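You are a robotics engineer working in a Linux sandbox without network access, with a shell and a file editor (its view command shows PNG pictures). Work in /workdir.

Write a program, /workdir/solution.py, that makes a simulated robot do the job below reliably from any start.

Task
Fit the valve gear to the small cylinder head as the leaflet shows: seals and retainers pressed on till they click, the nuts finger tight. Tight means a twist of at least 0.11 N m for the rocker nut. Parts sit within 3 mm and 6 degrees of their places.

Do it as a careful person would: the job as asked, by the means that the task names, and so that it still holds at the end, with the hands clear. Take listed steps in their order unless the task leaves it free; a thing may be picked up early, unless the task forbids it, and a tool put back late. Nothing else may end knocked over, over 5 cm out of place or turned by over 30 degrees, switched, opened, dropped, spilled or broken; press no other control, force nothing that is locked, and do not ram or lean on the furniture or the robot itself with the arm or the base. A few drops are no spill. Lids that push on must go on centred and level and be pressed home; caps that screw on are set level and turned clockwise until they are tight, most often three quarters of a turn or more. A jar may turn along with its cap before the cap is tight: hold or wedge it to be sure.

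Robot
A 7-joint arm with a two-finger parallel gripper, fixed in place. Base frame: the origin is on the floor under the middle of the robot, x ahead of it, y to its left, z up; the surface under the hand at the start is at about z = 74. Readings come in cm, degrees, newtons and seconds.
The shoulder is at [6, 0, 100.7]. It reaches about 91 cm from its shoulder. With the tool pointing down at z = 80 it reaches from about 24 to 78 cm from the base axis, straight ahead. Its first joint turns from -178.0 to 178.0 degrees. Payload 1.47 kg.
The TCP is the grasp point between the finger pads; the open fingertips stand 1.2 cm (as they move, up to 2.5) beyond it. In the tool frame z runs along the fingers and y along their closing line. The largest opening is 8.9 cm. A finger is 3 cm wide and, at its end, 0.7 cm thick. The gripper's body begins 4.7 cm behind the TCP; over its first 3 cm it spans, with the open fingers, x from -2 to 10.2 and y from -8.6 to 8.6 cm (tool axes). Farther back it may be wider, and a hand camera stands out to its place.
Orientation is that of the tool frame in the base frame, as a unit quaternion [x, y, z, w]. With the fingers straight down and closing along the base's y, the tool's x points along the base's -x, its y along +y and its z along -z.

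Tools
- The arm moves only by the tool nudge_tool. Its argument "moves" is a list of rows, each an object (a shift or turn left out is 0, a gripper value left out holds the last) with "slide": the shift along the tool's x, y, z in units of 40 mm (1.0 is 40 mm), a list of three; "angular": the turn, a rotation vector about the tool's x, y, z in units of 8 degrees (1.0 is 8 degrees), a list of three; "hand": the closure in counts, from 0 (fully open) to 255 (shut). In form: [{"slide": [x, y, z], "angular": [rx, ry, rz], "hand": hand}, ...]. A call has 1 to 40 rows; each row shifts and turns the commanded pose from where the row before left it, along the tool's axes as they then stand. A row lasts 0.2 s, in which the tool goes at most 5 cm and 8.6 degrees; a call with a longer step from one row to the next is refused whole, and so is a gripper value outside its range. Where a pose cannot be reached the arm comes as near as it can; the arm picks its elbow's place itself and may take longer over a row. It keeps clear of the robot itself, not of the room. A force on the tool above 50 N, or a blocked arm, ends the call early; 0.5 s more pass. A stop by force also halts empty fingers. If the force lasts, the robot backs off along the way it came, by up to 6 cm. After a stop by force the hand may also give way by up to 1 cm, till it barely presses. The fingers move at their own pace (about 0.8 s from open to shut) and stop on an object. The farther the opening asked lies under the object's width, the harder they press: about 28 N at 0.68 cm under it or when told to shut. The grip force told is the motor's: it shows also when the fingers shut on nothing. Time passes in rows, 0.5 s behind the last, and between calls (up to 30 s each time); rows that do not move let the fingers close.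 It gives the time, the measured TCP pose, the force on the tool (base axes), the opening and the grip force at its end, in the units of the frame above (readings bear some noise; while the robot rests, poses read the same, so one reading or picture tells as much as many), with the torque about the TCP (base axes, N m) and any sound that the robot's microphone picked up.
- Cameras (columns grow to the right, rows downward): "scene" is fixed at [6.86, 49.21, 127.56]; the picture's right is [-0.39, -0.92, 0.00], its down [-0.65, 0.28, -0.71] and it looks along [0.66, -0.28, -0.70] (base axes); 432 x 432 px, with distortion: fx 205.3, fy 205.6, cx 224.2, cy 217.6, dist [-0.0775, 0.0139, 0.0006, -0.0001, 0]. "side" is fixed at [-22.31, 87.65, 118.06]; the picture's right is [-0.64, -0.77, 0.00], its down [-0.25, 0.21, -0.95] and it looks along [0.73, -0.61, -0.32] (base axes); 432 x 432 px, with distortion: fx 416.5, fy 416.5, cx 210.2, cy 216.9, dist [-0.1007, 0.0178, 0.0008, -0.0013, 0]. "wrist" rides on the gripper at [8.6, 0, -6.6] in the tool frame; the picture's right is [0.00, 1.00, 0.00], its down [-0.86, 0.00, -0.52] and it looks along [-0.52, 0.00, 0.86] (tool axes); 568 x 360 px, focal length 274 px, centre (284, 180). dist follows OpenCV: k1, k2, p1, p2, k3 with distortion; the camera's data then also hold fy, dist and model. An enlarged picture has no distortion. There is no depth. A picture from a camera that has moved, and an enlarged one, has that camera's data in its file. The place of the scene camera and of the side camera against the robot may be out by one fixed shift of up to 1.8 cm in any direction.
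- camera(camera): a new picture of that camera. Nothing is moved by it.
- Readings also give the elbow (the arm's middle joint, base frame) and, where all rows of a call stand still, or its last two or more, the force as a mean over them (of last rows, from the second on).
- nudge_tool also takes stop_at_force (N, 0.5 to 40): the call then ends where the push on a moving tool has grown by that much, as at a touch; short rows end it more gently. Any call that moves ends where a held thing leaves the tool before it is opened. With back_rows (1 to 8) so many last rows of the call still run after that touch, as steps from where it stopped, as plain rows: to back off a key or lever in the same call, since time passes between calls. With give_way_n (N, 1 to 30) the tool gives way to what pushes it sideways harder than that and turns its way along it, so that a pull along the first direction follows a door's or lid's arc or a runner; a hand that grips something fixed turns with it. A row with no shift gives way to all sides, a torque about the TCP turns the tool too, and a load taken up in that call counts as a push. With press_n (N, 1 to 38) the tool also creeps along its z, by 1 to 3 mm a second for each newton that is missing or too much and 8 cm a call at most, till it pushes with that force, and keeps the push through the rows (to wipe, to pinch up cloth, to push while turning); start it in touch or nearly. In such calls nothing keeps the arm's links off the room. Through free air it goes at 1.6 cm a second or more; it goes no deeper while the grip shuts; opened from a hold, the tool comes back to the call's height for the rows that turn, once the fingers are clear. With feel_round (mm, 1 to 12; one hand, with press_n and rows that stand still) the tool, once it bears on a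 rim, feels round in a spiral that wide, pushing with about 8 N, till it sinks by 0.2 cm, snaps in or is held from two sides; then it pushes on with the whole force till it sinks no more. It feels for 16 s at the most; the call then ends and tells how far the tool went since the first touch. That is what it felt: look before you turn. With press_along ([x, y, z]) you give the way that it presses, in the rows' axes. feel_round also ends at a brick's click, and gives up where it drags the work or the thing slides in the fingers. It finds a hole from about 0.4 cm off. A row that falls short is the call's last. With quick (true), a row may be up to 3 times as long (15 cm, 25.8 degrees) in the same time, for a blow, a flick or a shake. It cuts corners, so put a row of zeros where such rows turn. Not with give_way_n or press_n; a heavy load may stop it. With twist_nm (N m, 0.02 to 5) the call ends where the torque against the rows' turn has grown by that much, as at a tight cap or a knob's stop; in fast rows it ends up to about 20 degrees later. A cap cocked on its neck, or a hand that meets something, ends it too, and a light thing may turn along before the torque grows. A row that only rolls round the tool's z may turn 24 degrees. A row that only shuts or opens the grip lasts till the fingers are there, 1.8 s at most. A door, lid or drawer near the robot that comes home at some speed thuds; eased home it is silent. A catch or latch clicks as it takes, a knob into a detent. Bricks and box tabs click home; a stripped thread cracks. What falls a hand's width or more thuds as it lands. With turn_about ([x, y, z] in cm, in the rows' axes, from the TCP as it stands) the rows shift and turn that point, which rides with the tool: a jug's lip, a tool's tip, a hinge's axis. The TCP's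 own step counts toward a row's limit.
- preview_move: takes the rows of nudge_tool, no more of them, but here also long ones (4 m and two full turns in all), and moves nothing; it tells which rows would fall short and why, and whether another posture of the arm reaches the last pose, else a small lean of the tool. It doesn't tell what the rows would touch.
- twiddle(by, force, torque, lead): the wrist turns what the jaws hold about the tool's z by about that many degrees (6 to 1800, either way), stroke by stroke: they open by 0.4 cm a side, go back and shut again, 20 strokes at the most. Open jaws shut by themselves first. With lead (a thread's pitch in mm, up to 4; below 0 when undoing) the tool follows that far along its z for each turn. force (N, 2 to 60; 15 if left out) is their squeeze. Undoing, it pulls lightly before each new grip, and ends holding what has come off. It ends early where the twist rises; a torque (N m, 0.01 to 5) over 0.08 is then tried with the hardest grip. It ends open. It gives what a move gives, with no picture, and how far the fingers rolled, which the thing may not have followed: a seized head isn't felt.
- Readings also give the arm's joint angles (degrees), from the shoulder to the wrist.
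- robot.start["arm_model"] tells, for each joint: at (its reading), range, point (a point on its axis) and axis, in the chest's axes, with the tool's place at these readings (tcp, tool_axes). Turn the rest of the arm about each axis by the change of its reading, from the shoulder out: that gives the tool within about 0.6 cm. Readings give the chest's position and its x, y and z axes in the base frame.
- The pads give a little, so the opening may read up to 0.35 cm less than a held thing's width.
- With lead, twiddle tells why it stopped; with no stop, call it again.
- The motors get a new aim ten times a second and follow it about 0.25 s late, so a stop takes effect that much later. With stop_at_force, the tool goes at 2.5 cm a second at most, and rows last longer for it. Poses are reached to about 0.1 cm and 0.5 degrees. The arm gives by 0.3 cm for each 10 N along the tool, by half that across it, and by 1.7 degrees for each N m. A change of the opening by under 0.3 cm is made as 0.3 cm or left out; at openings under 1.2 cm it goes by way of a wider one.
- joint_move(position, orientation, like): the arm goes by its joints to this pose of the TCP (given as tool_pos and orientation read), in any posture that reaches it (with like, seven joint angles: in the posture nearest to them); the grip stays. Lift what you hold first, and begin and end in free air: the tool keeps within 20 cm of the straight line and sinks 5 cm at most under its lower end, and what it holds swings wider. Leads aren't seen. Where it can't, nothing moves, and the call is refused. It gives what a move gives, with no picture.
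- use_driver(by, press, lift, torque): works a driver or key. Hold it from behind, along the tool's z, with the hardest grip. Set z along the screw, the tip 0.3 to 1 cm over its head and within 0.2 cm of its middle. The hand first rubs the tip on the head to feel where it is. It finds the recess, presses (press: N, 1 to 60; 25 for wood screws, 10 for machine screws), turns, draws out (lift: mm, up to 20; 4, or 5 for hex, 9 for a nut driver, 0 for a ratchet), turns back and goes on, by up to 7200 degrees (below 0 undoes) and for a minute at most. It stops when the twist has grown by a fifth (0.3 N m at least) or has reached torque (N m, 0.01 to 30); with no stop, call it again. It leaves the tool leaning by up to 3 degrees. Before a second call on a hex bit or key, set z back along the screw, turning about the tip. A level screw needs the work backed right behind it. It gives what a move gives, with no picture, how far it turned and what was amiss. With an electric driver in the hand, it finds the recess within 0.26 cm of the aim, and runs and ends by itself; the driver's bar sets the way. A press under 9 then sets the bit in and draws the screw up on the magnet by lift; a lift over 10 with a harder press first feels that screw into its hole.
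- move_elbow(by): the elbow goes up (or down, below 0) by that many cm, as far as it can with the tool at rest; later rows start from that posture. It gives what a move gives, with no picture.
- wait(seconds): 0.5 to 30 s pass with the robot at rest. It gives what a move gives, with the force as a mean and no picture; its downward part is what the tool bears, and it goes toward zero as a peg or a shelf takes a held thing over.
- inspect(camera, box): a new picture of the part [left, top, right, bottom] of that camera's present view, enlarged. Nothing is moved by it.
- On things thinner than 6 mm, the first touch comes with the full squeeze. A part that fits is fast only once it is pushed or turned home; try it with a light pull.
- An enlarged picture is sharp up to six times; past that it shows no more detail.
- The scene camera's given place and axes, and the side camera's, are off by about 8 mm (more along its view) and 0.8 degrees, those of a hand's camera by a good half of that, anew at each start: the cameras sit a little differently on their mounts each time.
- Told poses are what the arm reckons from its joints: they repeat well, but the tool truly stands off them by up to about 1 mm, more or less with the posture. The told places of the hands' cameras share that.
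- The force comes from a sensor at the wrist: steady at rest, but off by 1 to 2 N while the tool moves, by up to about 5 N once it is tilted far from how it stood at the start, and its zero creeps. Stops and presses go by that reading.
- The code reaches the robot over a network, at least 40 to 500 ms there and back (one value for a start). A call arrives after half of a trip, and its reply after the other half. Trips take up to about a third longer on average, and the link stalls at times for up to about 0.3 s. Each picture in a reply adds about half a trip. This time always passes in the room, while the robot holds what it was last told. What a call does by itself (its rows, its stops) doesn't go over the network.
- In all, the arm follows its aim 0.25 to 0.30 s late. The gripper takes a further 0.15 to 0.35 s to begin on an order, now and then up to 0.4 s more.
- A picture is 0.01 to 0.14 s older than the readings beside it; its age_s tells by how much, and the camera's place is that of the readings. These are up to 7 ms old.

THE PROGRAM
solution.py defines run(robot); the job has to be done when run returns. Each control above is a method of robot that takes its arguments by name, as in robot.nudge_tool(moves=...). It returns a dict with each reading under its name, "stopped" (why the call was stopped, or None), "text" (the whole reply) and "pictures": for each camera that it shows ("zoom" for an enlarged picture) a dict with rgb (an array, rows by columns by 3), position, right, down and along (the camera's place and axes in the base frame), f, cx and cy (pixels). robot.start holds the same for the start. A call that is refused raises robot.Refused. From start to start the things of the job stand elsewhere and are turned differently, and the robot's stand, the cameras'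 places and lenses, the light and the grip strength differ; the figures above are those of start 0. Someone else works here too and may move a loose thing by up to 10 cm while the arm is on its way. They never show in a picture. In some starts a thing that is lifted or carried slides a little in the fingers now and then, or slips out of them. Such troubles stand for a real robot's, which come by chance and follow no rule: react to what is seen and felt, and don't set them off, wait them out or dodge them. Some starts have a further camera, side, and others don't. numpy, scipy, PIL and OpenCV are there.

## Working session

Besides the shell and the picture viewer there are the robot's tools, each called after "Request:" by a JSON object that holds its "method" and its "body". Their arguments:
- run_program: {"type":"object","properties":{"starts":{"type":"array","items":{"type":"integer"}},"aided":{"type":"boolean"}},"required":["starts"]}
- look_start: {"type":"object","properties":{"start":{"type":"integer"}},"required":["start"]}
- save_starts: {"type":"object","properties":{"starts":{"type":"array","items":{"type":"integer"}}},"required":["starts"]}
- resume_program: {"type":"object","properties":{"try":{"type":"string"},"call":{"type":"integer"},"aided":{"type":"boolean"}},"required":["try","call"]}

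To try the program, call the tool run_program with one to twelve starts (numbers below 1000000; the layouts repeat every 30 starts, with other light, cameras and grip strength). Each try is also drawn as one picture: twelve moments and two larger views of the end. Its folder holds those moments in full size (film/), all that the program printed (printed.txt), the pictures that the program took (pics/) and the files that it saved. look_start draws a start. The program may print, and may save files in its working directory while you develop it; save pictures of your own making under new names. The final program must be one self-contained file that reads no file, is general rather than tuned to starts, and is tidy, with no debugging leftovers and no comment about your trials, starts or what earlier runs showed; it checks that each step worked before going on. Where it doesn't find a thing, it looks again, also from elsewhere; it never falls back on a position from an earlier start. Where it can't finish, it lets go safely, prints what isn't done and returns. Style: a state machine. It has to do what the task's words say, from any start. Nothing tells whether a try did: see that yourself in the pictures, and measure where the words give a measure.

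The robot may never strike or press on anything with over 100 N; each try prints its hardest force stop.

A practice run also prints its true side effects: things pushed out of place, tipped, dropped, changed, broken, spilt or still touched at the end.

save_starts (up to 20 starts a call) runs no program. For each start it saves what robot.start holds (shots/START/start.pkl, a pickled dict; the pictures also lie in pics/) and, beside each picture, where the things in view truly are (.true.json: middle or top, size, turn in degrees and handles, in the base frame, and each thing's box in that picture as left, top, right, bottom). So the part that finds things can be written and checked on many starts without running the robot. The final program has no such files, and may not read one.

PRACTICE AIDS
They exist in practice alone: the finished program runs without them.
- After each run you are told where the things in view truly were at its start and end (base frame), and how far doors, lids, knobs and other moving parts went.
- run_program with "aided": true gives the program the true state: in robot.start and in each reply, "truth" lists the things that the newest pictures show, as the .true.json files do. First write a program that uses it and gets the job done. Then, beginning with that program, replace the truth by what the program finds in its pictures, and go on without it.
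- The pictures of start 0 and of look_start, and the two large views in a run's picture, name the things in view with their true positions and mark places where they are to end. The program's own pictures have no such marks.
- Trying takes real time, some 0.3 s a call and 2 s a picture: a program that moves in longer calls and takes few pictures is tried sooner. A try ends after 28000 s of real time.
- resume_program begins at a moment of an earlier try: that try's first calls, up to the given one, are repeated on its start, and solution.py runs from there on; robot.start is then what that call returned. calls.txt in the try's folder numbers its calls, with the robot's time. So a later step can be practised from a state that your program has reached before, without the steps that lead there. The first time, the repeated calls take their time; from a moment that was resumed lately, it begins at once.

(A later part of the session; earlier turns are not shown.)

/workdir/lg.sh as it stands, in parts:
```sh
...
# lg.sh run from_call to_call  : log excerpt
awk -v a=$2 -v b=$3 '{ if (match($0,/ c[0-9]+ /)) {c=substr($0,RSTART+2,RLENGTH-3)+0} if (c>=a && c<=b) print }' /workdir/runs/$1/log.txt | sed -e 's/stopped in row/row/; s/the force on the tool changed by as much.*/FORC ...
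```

Request:
{"method": "run_program", "body": {"starts": [1,5,6,11,12,17,18,20,22,24,26], "aided": true}}

```text
start 1: the program ran to its end; ended at 49 s after 42 calls; force stops 0; side effects: none; picture: runs/024_start1/film.png
truly, at the start (base frame, cm): checking spring middle [51.2, 37.3, 76.2], turned 161.0 degrees; rocker arm middle [82.6, 11.3, 74.8], turned 3.0 degrees; checking spring middle [38.8, 52.6, 76.2], turned -14.0 degrees; rocker arm middle [84.6, 1.3, 74.8], turned 101.0 degrees; checking spring middle [30.8, 48.6, 76.2], turned -133.0 degrees; rocker arm middle [78.1, -7.8, 75.6], turned -43.0 degrees; checking spring middle [38.6, 10.2, 76.2], turned 130.0 degrees; rocker arm middle [84.3, -21.5, 74.8], turned 151.0 degrees; stem seal middle [32.1, 14.1, 74.7], turned -96.0 degrees; spring retainer middle [27.5, 36.1, 75.8], turned -45.0 degrees; rocker nut middle [52.1, 0.4, 74.8], turned 152.0 degrees; stem seal middle [27.1, 15.2, 74.7], turned 52.0 degrees; spring retainer middle [31.3, 32.3, 75.8], turned -45.0 degrees; rocker nut middle [45.9, -2.0, 74.8], turned 68.0 degrees; spring retainer middle [35.1, 28.5, 75.8], turned -45.0 degrees; rocker nut middle [48.1, 2.9, 74.8], turned -67.0 degrees
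truly, at the end (base frame, cm): checking spring middle [51.2, 37.3, 76.2], turned 161.0 degrees; rocker arm middle [82.6, 11.3, 74.8], turned 3.0 degrees; checking spring middle [38.8, 52.6, 76.2], turned -14.0 degrees; rocker arm middle [84.6, 1.3, 74.8], turned 101.0 degrees; checking spring middle [30.8, 48.6, 76.2], turned -133.0 degrees; rocker arm middle [78.1, -7.8, 75.6], turned -43.0 degrees; checking spring middle [38.6, 10.2, 76.2], turned 130.0 degrees; rocker arm middle [84.3, -21.5, 74.8], turned 151.0 degrees; stem seal middle [32.1, 14.1, 74.7], turned -96.0 degrees; spring retainer middle [27.5, 36.1, 75.8], turned -45.0 degrees; rocker nut middle [52.1, 0.4, 74.8], turned 152.0 degrees; stem seal middle [27.1, 15.2, 74.7], turned 52.0 degrees; spring retainer middle [31.3, 32.3, 75.8], turned -45.0 degrees; rocker nut middle [45.9, -2.0, 74.8], turned 68.0 degrees; spring retainer middle [35.1, 28.5, 75.8], turned -45.0 degrees; rocker nut middle [48.1, 2.9, 74.8], turned -67.0 degrees
END left 20 calls 42 pics 16 t 48.6

start 5: the program ran to its end; ended at 48 s after 42 calls; force stops 0; side effects: none; picture: runs/024_start5/film.png
truly, at the start (base frame, cm): checking spring middle [42.8, 9.2, 76.2], turned 128.0 degrees; rocker arm middle [44.0, -44.1, 74.8], turned -174.0 degrees; checking spring middle [69.6, 23.3, 76.2], turned 137.0 degrees; rocker arm middle [40.6, -14.1, 75.6], turned 102.0 degrees; checking spring middle [58.3, 55.4, 76.2], turned 112.0 degrees; rocker arm middle [67.4, -28.6, 74.8], turned 120.0 degrees; checking spring middle [44.9, 35.7, 77.0], turned -67.0 degrees; rocker arm middle [51.3, -26.6, 75.6], turned -81.0 degrees; stem seal middle [37.3, 42.9, 74.7], turned -111.0 degrees; spring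 retainer middle [50.0, 41.1, 75.8], turned -90.0 degrees; rocker nut middle [64.5, -7.5, 74.8], turned -80.0 degrees; stem seal middle [37.9, 29.6, 74.7], turned 149.0 degrees; spring retainer middle [50.0, 35.7, 75.8], turned -90.0 degrees; rocker nut middle [44.9, 14.2, 74.8], turned 122.0 degrees; stem seal middle [54.9, 39.1, 75.5], turned -162.0 degrees; spring retainer middle [50.0, 30.3, 75.8], turned -90.0 degrees
truly, at the end (base frame, cm): checking spring middle [42.8, 9.2, 76.2], turned 128.0 degrees; rocker arm middle [44.0, -44.1, 74.8], turned -174.0 degrees; checking spring middle [69.6, 23.3, 76.2], turned 137.0 degrees; rocker arm middle [40.6, -14.1, 75.6], turned 102.0 degrees; checking spring middle [58.3, 55.4, 76.2], turned 112.0 degrees; rocker arm middle [67.4, -28.6, 74.8], turned 120.0 degrees; checking spring middle [44.9, 35.7, 77.0], turned -67.0 degrees; rocker arm middle [51.3, -26.6, 75.6], turned -81.0 degrees; stem seal middle [37.3, 42.9, 74.7], turned -111.0 degrees; spring retainer middle [50.0, 41.1, 75.8], turned -90.0 degrees; stem seal middle [37.9, 29.6, 74.7], turned 149.0 degrees; spring retainer middle [50.0, 35.7, 75.8], turned -90.0 degrees; rocker nut middle [44.9, 14.2, 74.8], turned 122.0 degrees; stem seal middle [54.9, 39.1, 75.5], turned -162.0 degrees; spring retainer middle [50.0, 30.3, 75.8], turned -90.0 degrees; rocker nut middle [58.3, -41.5, 74.8], turned -20.0 degrees
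END left 20 calls 42 pics 16 t 47.8

start 6: the program ran to its end; ended at 60 s after 42 calls; force stops 0; side effects: none; picture: runs/024_start6/film.png
truly, at the start (base frame, cm): checking spring middle [31.6, 56.5, 76.2], turned 123.0 degrees; rocker arm middle [76.0, 19.3, 74.8], turned 61.0 degrees; checking spring middle [9.3, 49.6, 77.0], turned 141.0 degrees; rocker arm middle [65.8, -6.4, 74.8], turned 58.0 degrees; checking spring middle [14.4, 68.5, 76.2], turned -65.0 degrees; rocker arm middle [58.3, 12.0, 75.6], turned 154.0 degrees; checking spring middle [31.8, 21.7, 76.2], turned 42.0 degrees; rocker arm middle [61.8, 3.5, 75.6], turned -34.0 degrees; stem seal middle [1.8, 62.8, 74.7], turned 133.0 degrees; spring retainer middle [11.7, 55.1, 75.8], turned -40.0 degrees; rocker nut middle [70.6, -0.4, 74.8], turned 58.0 degrees; stem seal middle [14.5, 57.6, 75.5], turned 141.0 degrees; spring retainer middle [15.9, 51.7, 75.8], turned -40.0 degrees; rocker nut middle [45.3, 16.5, 74.8], turned -24.0 degrees; stem seal middle [25.6, 32.8, 74.7], turned 174.0 degrees; spring retainer middle [20.0, 48.2, 75.8], turned -40.0 degrees
truly, at the end (base frame, cm): checking spring middle [31.6, 56.5, 76.2], turned 123.0 degrees; rocker arm middle [76.0, 19.3, 74.8], turned 61.0 degrees; checking spring middle [9.3, 49.6, 77.0], turned 141.0 degrees; rocker arm middle [65.8, -6.4, 74.8], turned 58.0 degrees; checking spring middle [14.4, 68.5, 76.2], turned -65.0 degrees; rocker arm middle [58.3, 12.0, 75.6], turned 154.0 degrees; checking spring middle [31.8, 21.7, 76.2], turned 42.0 degrees; rocker arm middle [61.8, 3.5, 75.6], turned -34.0 degrees; stem seal middle [1.8, 62.8, 74.7], turned 133.0 degrees; spring retainer middle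 [11.7, 55.1, 75.8], turned -40.0 degrees; rocker nut middle [70.6, -0.4, 74.8], turned 58.0 degrees; stem seal middle [14.5, 57.6, 75.5], turned 141.0 degrees; spring retainer middle [15.9, 51.7, 75.8], turned -40.0 degrees; rocker nut middle [45.3, 16.5, 74.8], turned -24.0 degrees; stem seal middle [25.6, 32.8, 74.7], turned 174.0 degrees; spring retainer middle [20.0, 48.2, 75.8], turned -40.0 degrees
END left 20 calls 42 pics 16 t 59.5

start 11: the program ran to its end; ended at 56 s after 47 calls; force stops 0; side effects: none; picture: runs/024_start11/film.png
truly, at the start (base frame, cm): checking spring middle [47.8, 28.1, 76.2], turned -147.0 degrees; rocker arm middle [77.4, -34.0, 74.8], turned -74.0 degrees; checking spring middle [50.0, 17.0, 76.2], turned 6.0 degrees; rocker arm middle [52.8, -10.2, 74.8], turned -166.0 degrees; checking spring middle [67.6, 17.9, 77.0], turned 94.0 degrees; rocker arm middle [61.3, -34.6, 75.6], turned -108.0 degrees; checking spring middle [61.4, 28.6, 76.2], turned -23.0 degrees; rocker arm middle [44.9, -42.3, 74.8], turned 156.0 degrees; stem seal middle [48.0, -4.2, 74.7], turned -43.0 degrees; spring retainer middle [63.1, 19.7, 75.8], turned -91.0 degrees; rocker nut middle [51.0, -18.2, 74.8], turned 79.0 degrees; stem seal middle [48.3, -8.0, 74.7], turned -44.0 degrees; spring retainer middle [63.0, 14.3, 75.8], turned -91.0 degrees; rocker nut middle [46.9, -15.8, 74.8], turned -60.0 degrees; stem seal middle [48.6, -27.5, 74.7], turned 149.0 degrees; spring retainer middle [62.9, 8.9, 75.8], turned -91.0 degrees
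truly, at the end (base frame, cm): checking spring middle [47.8, 28.1, 76.2], turned -147.0 degrees; rocker arm middle [77.4, -34.0, 74.8], turned -74.0 degrees; checking spring middle [50.0, 17.0, 76.2], turned 6.0 degrees; rocker arm middle [52.8, -10.2, 74.8], turned -166.0 degrees; checking spring middle [67.6, 17.9, 77.0], turned 94.0 degrees; rocker arm middle [61.3, -34.6, 75.6], turned -108.0 degrees; checking spring middle [61.4, 28.6, 76.2], turned -23.0 degrees; rocker arm middle [44.9, -42.3, 74.8], turned 156.0 degrees; stem seal middle [48.0, -4.2, 74.7], turned -43.0 degrees; spring retainer middle [63.1, 19.7, 75.8], turned -91.0 degrees; rocker nut middle [51.0, -18.2, 74.8], turned 79.0 degrees; stem seal middle [48.3, -8.0, 74.7], turned -44.0 degrees; spring retainer middle [63.0, 14.3, 75.8], turned -91.0 degrees; rocker nut middle [46.9, -15.8, 74.8], turned -60.0 degrees; stem seal middle [48.6, -27.5, 74.7], turned 149.0 degrees; spring retainer middle [62.9, 8.9, 75.8], turned -91.0 degrees
END left 20 calls 47 pics 18 t 56.1

start 12: the program ran to its end; ended at 71 s after 42 calls; force stops 0; side effects: none; picture: runs/024_start12/film.png
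truly, at the start (base frame, cm): checking spring middle [34.5, 65.4, 76.2], turned 104.0 degrees; rocker arm middle [82.7, 14.5, 74.8], turned -49.0 degrees; checking spring middle [13.0, 47.5, 76.2], turned -48.0 degrees; rocker arm middle [75.5, 22.0, 74.8], turned 100.0 degrees; checking spring middle [16.1, 53.3, 76.2], turned -153.0 degrees; rocker arm middle [69.4, -10.5, 74.8], turned 29.0 degrees; checking spring middle [21.3, 37.5, 76.2], turned 116.0 degrees; rocker arm middle [54.5, 9.9, 74.8], turned 21.0 degrees; stem seal middle [27.4, 60.2, 74.7], turned -158.0 degrees; spring retainer middle [27.5, 50.3, 75.8], turned -45.0 degrees; rocker nut middle [62.5, -3.3, 74.8], turned -180.0 degrees; stem seal middle [52.9, 49.3, 74.7], turned 103.0 degrees; spring retainer middle [31.3, 46.5, 75.8], turned -45.0 degrees; rocker nut middle [80.2, 3.4, 75.6], turned -49.0 degrees; stem seal middle [25.3, 46.0, 75.5], turned -90.0 degrees; spring retainer middle [35.1, 42.6, 75.8], turned -45.0 degrees
truly, at the end (base frame, cm): checking spring middle [34.5, 65.4, 76.2], turned 104.0 degrees; rocker arm middle [82.7, 14.5, 74.8], turned -49.0 degrees; checking spring middle [13.0, 47.5, 76.2], turned -48.0 degrees; rocker arm middle [75.5, 22.0, 74.8], turned 100.0 degrees; checking spring middle [16.1, 53.3, 76.2], turned -153.0 degrees; rocker arm middle [69.4, -10.5, 74.8], turned 29.0 degrees; checking spring middle [21.3, 37.5, 76.2], turned 116.0 degrees; rocker arm middle [54.5, 9.9, 74.8], turned 21.0 degrees; stem seal middle [27.4, 60.2, 74.7], turned -158.0 degrees; spring retainer middle [27.5, 50.3, 75.8], turned -45.0 degrees; rocker nut middle [62.5, -3.3, 74.8], turned -180.0 degrees; spring retainer middle [31.3, 46.5, 75.8], turned -45.0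 degrees; rocker nut middle [80.2, 3.4, 75.6], turned -49.0 degrees; stem seal middle [25.3, 46.0, 75.5], turned -90.0 degrees; spring retainer middle [35.1, 42.6, 75.8], turned -45.0 degrees; rocker nut middle [77.8, -11.4, 74.8], turned -16.0 degrees
END left 20 calls 42 pics 16 t 69.8

start 17: the program ran to its end; ended at 57 s after 47 calls; force stops 0; side effects: none; picture: runs/024_start17/film.png
truly, at the start (base frame, cm): checking spring middle [62.7, 50.9, 76.2], turned -99.0 degrees; rocker arm middle [44.9, 2.3, 74.8], turned -116.0 degrees; checking spring middle [59.6, 29.6, 77.0], turned 34.0 degrees; rocker arm middle [70.6, -16.7, 74.8], turned 14.0 degrees; checking spring middle [44.9, 22.4, 76.2], turned -65.0 degrees; rocker arm middle [61.4, -14.1, 75.7], turned -25.0 degrees; checking spring middle [48.5, 12.0, 76.2], turned 88.0 degrees; rocker arm middle [74.7, -26.2, 74.8], turned 33.0 degrees; stem seal middle [49.2, 40.0, 75.5], turned 78.0 degrees; spring retainer middle [55.0, 46.1, 75.8], turned -90.0 degrees; rocker nut middle [44.6, -38.2, 74.8], turned -8.0 degrees; stem seal middle [72.5, 47.1, 74.7], turned -123.0 degrees; spring retainer middle [55.0, 40.7, 75.8], turned -90.0 degrees; rocker nut middle [41.6, -24.7, 74.8], turned 160.0 degrees; stem seal middle [48.6, 55.7, 74.7], turned 82.0 degrees; spring retainer middle [55.0, 35.3, 75.8], turned -90.0 degrees
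truly, at the end (base frame, cm): checking spring middle [62.7, 50.9, 76.2], turned -99.0 degrees; rocker arm middle [44.9, 2.3, 74.8], turned -116.0 degrees; checking spring middle [59.6, 29.6, 77.0], turned 34.0 degrees; rocker arm middle [70.6, -16.7, 74.8], turned 14.0 degrees; checking spring middle [44.9, 22.4, 76.2], turned -65.0 degrees; rocker arm middle [61.4, -14.1, 75.7], turned -25.0 degrees; checking spring middle [48.5, 12.0, 76.2], turned 88.0 degrees; rocker arm middle [74.7, -26.2, 74.8], turned 33.0 degrees; stem seal middle [49.2, 40.0, 75.5], turned 78.0 degrees; spring retainer middle [55.0, 46.1, 75.8], turned -90.0 degrees; rocker nut middle [44.6, -38.2, 74.8], turned -8.0 degrees; stem seal middle [72.5, 47.1, 74.7], turned -123.0 degrees; spring retainer middle [55.0, 40.7, 75.8], turned -90.0 degrees; rocker nut middle [41.6, -24.7, 74.8], turned 160.0 degrees; stem seal middle [48.6, 55.7, 74.7], turned 82.0 degrees; spring retainer middle [55.0, 35.3, 75.8], turned -90.0 degrees
END left 20 calls 47 pics 18 t 56.7

start 18: the program ran to its end; ended at 52 s after 42 calls; force stops 0; side effects: none; picture: runs/024_start18/film.png
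truly, at the start (base frame, cm): checking spring middle [42.5, 26.1, 76.2], turned 177.0 degrees; rocker arm middle [42.7, -26.4, 74.8], turned 162.0 degrees; checking spring middle [49.4, 22.0, 76.2], turned 164.0 degrees; rocker arm middle [43.2, -8.1, 74.8], turned 180.0 degrees; checking spring middle [43.7, 10.1, 76.2], turned -15.0 degrees; rocker arm middle [50.6, -34.5, 74.8], turned 75.0 degrees; checking spring middle [73.3, 17.7, 76.2], turned -78.0 degrees; rocker arm middle [58.0, -12.2, 75.6], turned 15.0 degrees; stem seal middle [49.8, 33.6, 75.5], turned -143.0 degrees; spring retainer middle [55.0, 46.1, 75.8], turned -90.0 degrees; rocker nut middle [56.9, -20.4, 75.6], turned 41.0 degrees; stem seal middle [68.4, 27.3, 74.7], turned 61.0 degrees; spring retainer middle [55.0, 40.7, 75.8], turned -90.0 degrees; rocker nut middle [68.8, -27.7, 74.8], turned 109.0 degrees; stem seal middle [49.2, 11.7, 74.7], turned -109.0 degrees; spring retainer middle [55.0, 35.3, 75.8], turned -90.0 degrees
truly, at the end (base frame, cm): checking spring middle [42.5, 26.1, 76.2], turned 177.0 degrees; rocker arm middle [42.7, -26.4, 74.8], turned 162.0 degrees; checking spring middle [49.4, 22.0, 76.2], turned 164.0 degrees; rocker arm middle [43.2, -8.1, 74.8], turned 180.0 degrees; checking spring middle [43.7, 10.1, 76.2], turned -15.0 degrees; rocker arm middle [50.6, -34.5, 74.8], turned 75.0 degrees; checking spring middle [73.3, 17.7, 76.2], turned -78.0 degrees; rocker arm middle [58.0, -12.2, 75.6], turned 15.0 degrees; stem seal middle [49.8, 33.6, 75.5], turned -143.0 degrees; spring retainer middle [55.0, 46.1, 75.8], turned -90.0 degrees; rocker nut middle [56.9, -20.4, 75.6], turned 41.0 degrees; stem seal middle [68.4, 27.3, 74.7], turned 61.0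 degrees; spring retainer middle [55.0, 40.7, 75.8], turned -90.0 degrees; rocker nut middle [68.8, -27.7, 74.8], turned 109.0 degrees; stem seal middle [49.2, 11.7, 74.7], turned -109.0 degrees; spring retainer middle [55.0, 35.3, 75.8], turned -90.0 degrees
END left 20 calls 42 pics 16 t 51.8

start 20: the program ran to its end; ended at 58 s after 52 calls; force stops 0; side effects: none; picture: runs/024_start20/film.png
truly, at the start (base frame, cm): checking spring middle [34.3, 41.4, 77.0], turned 152.0 degrees; rocker arm middle [49.9, 19.8, 74.8], turned -61.0 degrees; checking spring middle [46.3, 67.6, 76.2], turned 35.0 degrees; rocker arm middle [86.0, 25.0, 74.8], turned -15.0 degrees; checking spring middle [31.7, 61.7, 76.2], turned 40.0 degrees; rocker arm middle [68.2, -1.6, 74.8], turned -97.0 degrees; checking spring middle [56.8, 13.0, 76.2], turned -41.0 degrees; rocker arm middle [85.1, -13.5, 74.8], turned 151.0 degrees; stem seal middle [52.2, 15.3, 74.7], turned 115.0 degrees; spring retainer middle [34.6, 50.3, 75.8], turned -45.0 degrees; rocker nut middle [77.8, 7.2, 75.6], turned -10.0 degrees; stem seal middle [44.7, 26.0, 74.7], turned 31.0 degrees; spring retainer middle [38.4, 46.4, 75.8], turned -45.0 degrees; rocker nut middle [82.4, -3.3, 75.6], turned 164.0 degrees; stem seal middle [30.2, 57.0, 74.7], turned 31.0 degrees; spring retainer middle [42.2, 42.6, 75.8], turned -45.0 degrees
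truly, at the end (base frame, cm): checking spring middle [34.3, 41.4, 77.0], turned 152.0 degrees; rocker arm middle [49.9, 19.8, 74.8], turned -61.0 degrees; checking spring middle [46.3, 67.6, 76.2], turned 35.0 degrees; rocker arm middle [86.0, 25.0, 74.8], turned -15.0 degrees; checking spring middle [31.7, 61.7, 76.2], turned 40.0 degrees; rocker arm middle [68.2, -1.6, 74.8], turned -97.0 degrees; checking spring middle [56.8, 13.0, 76.2], turned -41.0 degrees; rocker arm middle [85.1, -13.5, 74.8], turned 151.0 degrees; stem seal middle [52.2, 15.3, 74.7], turned 115.0 degrees; spring retainer middle [34.6, 50.3, 75.8], turned -45.0 degrees; rocker nut middle [77.8, 7.2, 75.6], turned -10.0 degrees; stem seal middle [44.7, 26.0, 74.7], turned 31.0 degrees; spring retainer middle [38.4, 46.4, 75.8], turned -45.0 degrees; rocker nut middle [82.4, -3.3, 75.6], turned 164.0 degrees; stem seal middle [30.2, 57.0, 74.7], turned 31.0 degrees; spring retainer middle [42.2, 42.6, 75.8], turned -45.0 degrees
END left 20 calls 52 pics 20 t 57.8

start 22: the program ran to its end; ended at 52 s after 42 calls; force stops 0; side effects: none; picture: runs/024_start22/film.png
truly, at the start (base frame, cm): checking spring middle [31.4, 61.8, 76.2], turned -92.0 degrees; rocker arm middle [33.6, 30.3, 74.8], turned -165.0 degrees; checking spring middle [11.0, 49.1, 76.2], turned -80.0 degrees; rocker arm middle [72.4, 41.5, 74.8], turned -171.0 degrees; checking spring middle [28.5, 40.1, 76.2], turned -56.0 degrees; rocker arm middle [67.9, 2.4, 74.8], turned 34.0 degrees; checking spring middle [15.7, 44.2, 76.2], turned -133.0 degrees; rocker arm middle [76.6, 11.2, 74.8], turned 144.0 degrees; stem seal middle [30.9, 69.3, 74.7], turned 33.0 degrees; spring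 retainer middle [13.4, 64.4, 75.8], turned -45.0 degrees; rocker nut middle [62.9, 20.1, 75.6], turned -39.0 degrees; stem seal middle [23.1, 41.1, 74.7], turned -81.0 degrees; spring retainer middle [17.2, 60.6, 75.8], turned -45.0 degrees; rocker nut middle [57.6, 26.9, 75.6], turned 92.0 degrees; stem seal middle [20.2, 67.7, 75.5], turned 161.0 degrees; spring retainer middle [21.0, 56.8, 75.8], turned -45.0 degrees
truly, at the end (base frame, cm): checking spring middle [31.4, 61.8, 76.2], turned -92.0 degrees; rocker arm middle [33.6, 30.3, 74.8], turned -165.0 degrees; checking spring middle [11.0, 49.1, 76.2], turned -80.0 degrees; rocker arm middle [72.4, 41.5, 74.8], turned -171.0 degrees; checking spring middle [28.5, 40.1, 76.2], turned -56.0 degrees; rocker arm middle [67.9, 2.4, 74.8], turned 34.0 degrees; checking spring middle [15.7, 44.2, 76.2], turned -133.0 degrees; rocker arm middle [76.6, 11.2, 74.8], turned 144.0 degrees; stem seal middle [30.9, 69.3, 74.7], turned 33.0 degrees; spring retainer middle [13.4, 64.4, 75.8], turned -45.0 degrees; stem seal middle [23.1, 41.1, 74.7], turned -81.0 degrees; spring retainer middle [17.2, 60.6, 75.8], turned -45.0 degrees; stem seal middle [20.2, 67.7, 75.5], turned 161.0 degrees; spring retainer middle [21.0, 56.8, 75.8], turned -45.0 degrees; rocker nut middle [63.2, 39.3, 74.8], turned -173.0 degrees; stem seal middle [27.1, 78.6, 74.7], turned -113.0 degrees
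END left 20 calls 42 pics 16 t 51.5

start 24: the program ran to its end; ended at 55 s after 47 calls; force stops 0; side effects: none; picture: runs/024_start24/film.png
truly, at the start (base frame, cm): checking spring middle [34.7, 53.8, 76.2], turned -133.0 degrees; rocker arm middle [63.4, 2.0, 75.6], turned -97.0 degrees; checking spring middle [41.2, 17.0, 76.2], turned -113.0 degrees; rocker arm middle [54.5, 6.2, 74.8], turned -134.0 degrees; checking spring middle [43.0, 47.3, 76.2], turned 122.0 degrees; rocker arm middle [91.3, -13.5, 74.8], turned -10.0 degrees; checking spring middle [24.3, 29.2, 76.2], turned 91.0 degrees; stem seal middle [22.2, 50.9, 74.7], turned 59.0 degrees; spring retainer middle [27.5, 43.2, 75.8], turned -45.0 degrees; rocker nut middle [79.3, -18.7, 74.8], turned 66.0 degrees; stem seal middle [18.7, 32.3, 74.7], turned 61.0 degrees; spring retainer middle [31.3, 39.4, 75.8], turned -45.0 degrees; rocker nut middle [63.3, -10.5, 74.8], turned 113.0 degrees; stem seal middle [54.2, 40.9, 74.7], turned 160.0 degrees; spring retainer middle [35.2, 35.6, 75.8], turned -45.0 degrees; rocker nut middle [54.4, -1.6, 74.8], turned -61.0 degrees
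truly, at the end (base frame, cm): checking spring middle [34.7, 53.8, 76.2], turned -133.0 degrees; rocker arm middle [63.4, 2.0, 75.6], turned -97.0 degrees; checking spring middle [41.2, 17.0, 76.2], turned -113.0 degrees; rocker arm middle [54.5, 6.2, 74.8], turned -134.0 degrees; checking spring middle [43.0, 47.3, 76.2], turned 122.0 degrees; rocker arm middle [91.3, -13.5, 74.8], turned -10.0 degrees; checking spring middle [24.3, 29.2, 76.2], turned 91.0 degrees; stem seal middle [22.2, 50.9, 74.7], turned 59.0 degrees; spring retainer middle [27.5, 43.2, 75.8], turned -45.0 degrees; rocker nut middle [79.3, -18.7, 74.8], turned 66.0 degrees; stem seal middle [18.7, 32.3, 74.7], turned 61.0 degrees; spring retainer middle [31.3, 39.4, 75.8], turned -45.0 degrees; rocker nut middle [63.3, -10.5, 74.8], turned 113.0 degrees; stem seal middle [54.2, 40.9, 74.7], turned 160.0 degrees; spring retainer middle [35.2, 35.6, 75.8], turned -45.0 degrees; rocker nut middle [54.4, -1.6, 74.8], turned -61.0 degrees
END left 20 calls 47 pics 18 t 54.8

start 26: the program ran to its end; ended at 62 s after 42 calls; force stops 0; side effects: none; picture: runs/024_start26/film.png
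truly, at the start (base frame, cm): checking spring middle [67.0, 49.6, 76.2], turned 14.0 degrees; rocker arm middle [43.5, -2.6, 74.8], turned 164.0 degrees; checking spring middle [39.2, 29.9, 76.2], turned -122.0 degrees; rocker arm middle [39.0, -17.0, 74.8], turned -124.0 degrees; checking spring middle [34.9, 17.2, 76.2], turned -104.0 degrees; rocker arm middle [38.0, -32.3, 74.8], turned 50.0 degrees; checking spring middle [48.0, 52.6, 76.2], turned 61.0 degrees; rocker arm middle [50.9, -14.2, 75.6], turned 151.0 degrees; stem seal middle [44.0, 16.2, 74.7], turned 49.0 degrees; spring retainer middle [50.0, 41.1, 75.8], turned -90.0 degrees; rocker nut middle [61.6, -12.9, 75.6], turned 19.0 degrees; stem seal middle [41.0, 8.6, 74.7], turned 171.0 degrees; spring retainer middle [50.0, 35.7, 75.8], turned -90.0 degrees; rocker nut middle [48.0, -43.1, 74.8], turned 109.0 degrees; stem seal middle [59.4, 20.6, 74.7], turned -71.0 degrees; spring retainer middle [50.0, 30.3, 75.8], turned -90.0 degrees
truly, at the end (base frame, cm): checking spring middle [67.0, 49.6, 76.2], turned 14.0 degrees; rocker arm middle [43.5, -2.6, 74.8], turned 164.0 degrees; checking spring middle [39.2, 29.9, 76.2], turned -122.0 degrees; rocker arm middle [39.0, -17.0, 74.8], turned -124.0 degrees; checking spring middle [34.9, 17.2, 76.2], turned -104.0 degrees; rocker arm middle [38.0, -32.3, 74.8], turned 50.0 degrees; checking spring middle [48.0, 52.6, 76.2], turned 61.0 degrees; rocker arm middle [50.9, -14.2, 75.6], turned 151.0 degrees; stem seal middle [44.0, 16.2, 74.7], turned 49.0 degrees; spring retainer middle [50.0, 41.1, 75.8], turned -90.0 degrees; stem seal middle [41.0, 8.6, 74.7], turned 171.0 degrees; spring retainer middle [50.0, 35.7, 75.8], turned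 -90.0 degrees; rocker nut middle [48.0, -43.1, 74.8], turned 109.0 degrees; spring retainer middle [50.0, 30.3, 75.8], turned -90.0 degrees; stem seal middle [36.2, -1.2, 74.7], turned 45.0 degrees; spring retainer middle [50.0, 24.9, 75.8], turned -90.0 degrees
END left 20 calls 42 pics 16 t 60.9
```

```bash
cd /workdir
for s in 1 5 6 11 12 17 18 20 22 24 26; do grep -h "scene" runs/024_start$s/log.txt | sed -e 's/.*\(\[[0-9, ]*\]\)$/\1/' | tr '\n' ' '; done; echo; sed -n '/^def seated/,/^def obstacles/p' src/m5_plan.py | head -3; grep -n "turns" src/*.py
```

```text
[2, 2, 4, 4, 4, 4] [2, 2, 3, 4, 4, 4] [2, 2, 4, 4, 4, 4] [2, 2, 3, 4, 4, 5] [2, 2, 4, 4, 4, 4] [2, 2, 3, 4, 4, 4] [2, 2, 4, 4, 4, 4] [2, 2, 3, 4, 4, 4] [2, 2, 4, 4, 4, 4] [2, 2, 4, 4, 4, 4] [2, 2, 4, 4, 4, 4] 
def seated(grasp, head, station):
    """The tool's pose in which the grasped part sits in its place."""
    part = grasp.part
src/m3_parts.py:11:    turns: bool = True
src/m3_parts.py:78:                 Stance("side", LYING, 360, [Grip(90, 1.55), Grip(0, 1.35, turns=False)], 72)],
src/m3_parts.py:89:    level = [Grip(90, 2.15, turns=False), Grip(0, 7.4, -0.67)]
src/m3_parts.py:93:                + [Stance("side", turn([side, 0, 0]), 360, [Grip(90, 1.6, turns=False), level[1]], 75)
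src/m3_parts.py:112:            Stance("side", LYING, 180, [Grip(90, 1.85), Grip(0, 2.0, turns=False)], 74)],
src/m5_plan.py:173:                if (grip.turns if turning else loose or grip.width < 3)]
src/m5_plan.py:233:            turns = {tilt: tilt - np.sign(tilt) * swing for tilt in (45, 50, 40, 55, -25, -20, -30, -35)}
src/m5_plan.py:234:            tilts = [tilt for tilt, end in turns.items() if LEAST_TILT <= end <= MOST_TILT]
src/m5_plan.py:236:                gain = (hand_axes(0, turns[grasp.tilt]) @ grasp.held.R)[2, 2] - part.pose.R[2, 2]
src/m5_plan.py:238:                    release = self.release(grasp, turns[grasp.tilt], spots)
src/m5_plan.py:240:                        return Plan(grasp, release, turns[grasp.tilt])
src/m6_job.py:21:    """A state machine: each state is a method that does one thing and returns the next state."""
```

```bash
cd /workdir && wc -l src/*.py && cat src/m0_base.py src/m1_arm.py
```

```text
   44 src/collect.py
   91 src/dbg.py
  104 src/m0_base.py
  138 src/m1_arm.py
  195 src/m2_head.py
  268 src/m3_parts.py
  171 src/m4_scene.py
  245 src/m5_plan.py
  447 src/m6_job.py
    1 src/x.py
 1704 total
"""Fits seals, springs, retainers, rocker arms and nuts to a small cylinder head.

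Lengths are in cm, angles in degrees, forces in newtons; poses are in the robot's base frame.
"""
import functools
import itertools
from collections import Counter
from dataclasses import dataclass

import cv2
import numpy as np
from scipy import ndimage
from scipy.optimize import least_squares
from scipy.spatial.transform import Rotation

UP = np.array([0.0, 0.0, 1.0])
BENCH_Z = 74.0


# ---------------------------------------------------------------------------------------------
# Geometry
# ---------------------------------------------------------------------------------------------

def turn(vector):
    """Rotation matrix of a rotation vector in degrees."""
    return cv2.Rodrigues(np.radians(np.asarray(vector, float)))[0]


def turn_between(a, b):
    """Rotation vector in degrees, in the axes of a, that takes orientation a to b."""
    return np.degrees(Rotation.from_matrix(a.T @ b).as_rotvec())


def heading(yaw):
    return np.array([np.cos(np.radians(yaw)), np.sin(np.radians(yaw)), 0.0])


def bearing(vector):
    return float(np.degrees(np.arctan2(vector[1], vector[0])))


def wrap(angle, period=360.0):
    return (angle + period / 2) % period - period / 2


def norm(vector):
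    return float(np.linalg.norm(vector))


def flat(vector):
    """Length of a vector's horizontal part."""
    return float(np.hypot(vector[0], vector[1]))


def hand_axes(yaw, tilt=0.0):
    """Fingers down with the camera on the side `yaw`; a tilt above 0 swings the fingers that way."""
    return turn([0, 0, yaw + 180]) @ np.diag([-1.0, 1.0, -1.0]) @ turn([0, tilt, 0])


def box(xs, ys, zs):
    """The corners of a box."""
    return np.array(list(itertools.product(xs, ys, zs)), float)


def ring(radius, heights, count=24, phase=0.0, centre=(0.0, 0.0)):
    """Points on circles about a vertical axis."""
    return np.array([radius * heading(phase + 360 * i / count) + [*centre, z]
                     for z in np.atleast_1d(heights) for i in range(count)])


@dataclass
class Pose:
    p: np.ndarray
    R: np.ndarray

    @staticmethod
    def level(x, y, z, yaw):
        return Pose(np.array([x, y, z], float), turn([0, 0, yaw]))

    def __matmul__(self, other):
        return Pose(self.p + self.R @ other.p, self.R @ other.R)

    def inverse(self):
        return Pose(-self.R.T @ self.p, self.R.T)

    def out(self, points):
        """Points of this frame in the outer frame."""
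        return np.asarray(points, float) @ self.R.T + self.p

    def within(self, points):
        """Points of the outer frame in this frame."""
        return (np.asarray(points, float) - self.p) @ self.R

    def shifted(self, shift):
        return Pose(self.p + shift, self.R)

    def toward(self, other, share):
        return Pose(self.p + share * (other.p - self.p), self.R @ turn(share * turn_between(self.R, other.R)))

    @property
    def yaw(self):
        return bearing(self.R[:, 0])


# ---------------------------------------------------------------------------------------------
# The arm
# ---------------------------------------------------------------------------------------------

OPEN = 8.88
CAMERA_MOUNT = Pose(np.array([8.635, 0.0, -6.6]),
                    np.array([[0.0, -0.8553, -0.5182], [1.0, 0.0, 0.0], [0.0, -0.5182, 0.8553]]))


def tip_reach(width):
    """How far the fingertips stand beyond the TCP at an opening."""
    return np.sqrt(5.5 ** 2 - (width / 2 - 0.895) ** 2) - 3.004


def finger_boxes(width):
    """The two pads and their backings in the tool frame, each as ranges along x, y and z."""
    tip, half = tip_reach(width), width / 2
    return [((-across, across), (side * half, side * (half + thick)), (tip - 4.0, tip - short))
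            for side in (1, -1) for across, thick, short in ((1.55, 0.7, 0.0), (0.75, 1.35, 0.8))]


class Kinematics:
    def __init__(self, start):
        model = start["arm_model"]
        chest = np.array(start["chest position"], float)
        self.at = np.array(model["at"], float)
        self.limits = np.array(model["range"], float)
        self.points = np.array(model["point"], float) + chest
        self.axes = np.array(model["axis"], float)
        self.axes /= np.linalg.norm(self.axes, axis=1, keepdims=True)
        self.tool = Pose(np.array(start["tool_pos"], float), Rotation.from_quat(start["orientation"]).as_matrix())
        self.shoulder = self.points[0]

    def forward(self, joints):
        """The tool's pose, and a point on each joint's axis and its direction."""
        R, t = np.eye(3), np.zeros(3)
        points, axes = np.empty((7, 3)), np.empty((7, 3))
        for i, change in enumerate(np.radians(joints - self.at)):
            points[i], axes[i] = R @ self.points[i] + t, R @ self.axes[i]
            step = cv2.Rodrigues(axes[i] * change)[0]
            R, t = step @ R, step @ (t - points[i]) + points[i]
        return Pose(R @ self.tool.p + t, R @ self.tool.R), points, axes

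    def solve(self, pose, seed=None, margin=4.0):
        """Joint angles with the elbow up that reach the pose, or None."""
        low, high = self.limits[:, 0] + margin, self.limits[:, 1] - margin
        if seed is None:
            side = bearing(pose.p - 20 * pose.R[:, 2] - self.shoulder)
            roll = wrap(side - bearing(pose.R[:, 1]) - 90)
            seed = [side, 10, 0, 100, 0, max(15.0, 60 - np.degrees(np.arccos(-pose.R[2, 2]))), roll]
        joints = np.clip(np.array(seed, float), low, high)
        for step in range(60):
            now, points, axes = self.forward(joints)
            error = np.r_[pose.p - now.p, 20 * cv2.Rodrigues(pose.R @ now.R.T)[0].ravel()]
            if norm(error) < 0.03 and step > 5:
                return joints
            jacobian = np.r_[np.cross(axes, now.p - points).T, 20 * axes.T]
            pull = np.radians([0, 0, -0.3 * joints[2], 0, -0.1 * joints[4], 0, 0]) * (step < 12)
            inverse = jacobian.T @ np.linalg.inv(jacobian @ jacobian.T + np.eye(6))
            change = np.degrees(inverse @ (error - jacobian @ pull) + pull)
            joints = np.clip(joints + change * min(1.0, 20 / max(np.abs(change).max(), 1e-9)), low, high)
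        return None


class Arm:
    """Moves the arm and keeps its latest readings and its commanded pose."""

    def __init__(self, robot):
        self.robot = robot
        self.model = Kinematics(robot.start)
        self.reply = robot.start
        self.aim = self.pose
        self.heard = ""

    @property
    def pose(self):
        return Pose(np.array(self.reply["tool_pos"], float), Rotation.from_quat(self.reply["orientation"]).as_matrix())

    @property
    def joints(self):
        return np.array(self.reply["joint angles"], float)

    @property
    def width(self):
        return float(self.reply["width"])

    @property
    def stopped(self):
        return self.reply.get("stopped") or ""

    def note(self, reply):
        self.reply = reply
        self.heard += " " + str(reply.get("heard") or "")

    def settle(self, tolerance=0.2):
        """Comes to rest in free air, and takes the pose as its aim if the two have drifted apart."""
        self.note(self.robot.wait(seconds=0.5))
        if norm(turn_between(self.aim.R, self.pose.R)) > 1.0:
            self.aim = self.pose
        elif norm(self.aim.p - self.pose.p) > tolerance:
            self.aim = Pose(self.pose.p, self.aim.R)

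    def swing(self, pose, joints):
        """Goes towards a pose by the joints; False if the robot refuses."""
        try:
            self.note(self.robot.joint_move(position=pose.p.tolist(), like=joints.tolist(),
                                            orientation=Rotation.from_matrix(pose.R).as_quat().tolist()))
        except self.robot.Refused:
            return False
        self.aim = self.pose if self.stopped else pose
        return True

    def slide(self, pose, step=3.0, **options):
        """Goes to a pose in a straight line, `step` cm a row; False if it is stopped on the way."""
        start = self.aim
        shift, spin = pose.p - start.p, turn_between(start.R, pose.R)
        count = int(np.clip(np.ceil(max(norm(shift) / step, norm(spin) / 6)), 1, 40))
        rows = [{"slide": ((start.R @ turn(spin * i / count)).T @ shift / count / 4).tolist(),
                 "angular": (spin / count / 8).tolist()} for i in range(count)]
        self.note(self.robot.nudge_tool(moves=rows, **options))
        share = (self.pose.p - start.p) @ shift / max(shift @ shift, 1e-6) if self.stopped else 1.0
        self.aim = start.toward(pose, np.clip(share, 0, 1))
        return not self.stopped

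    def rise(self, height, **options):
        return self.slide(self.aim.shifted(height * UP), **options)

    def feel_round(self, reach):
        """Pushes lightly along the fingers and spirals out by `reach` mm until the held part sinks."""
        self.note(self.robot.nudge_tool(moves=[{"slide": [0, 0, 0]}] * 10, press_n=10, feel_round=reach))
        self.aim = Pose(self.pose.p, self.aim.R)

    def grip(self, width):
        self.note(self.robot.nudge_tool(moves=[{"hand": float(np.clip(255 * (1 - width / OPEN), 0, 255))}]))

    def twiddle(self, **options):
        self.note(self.robot.twiddle(**options))
        self.aim = self.pose
```

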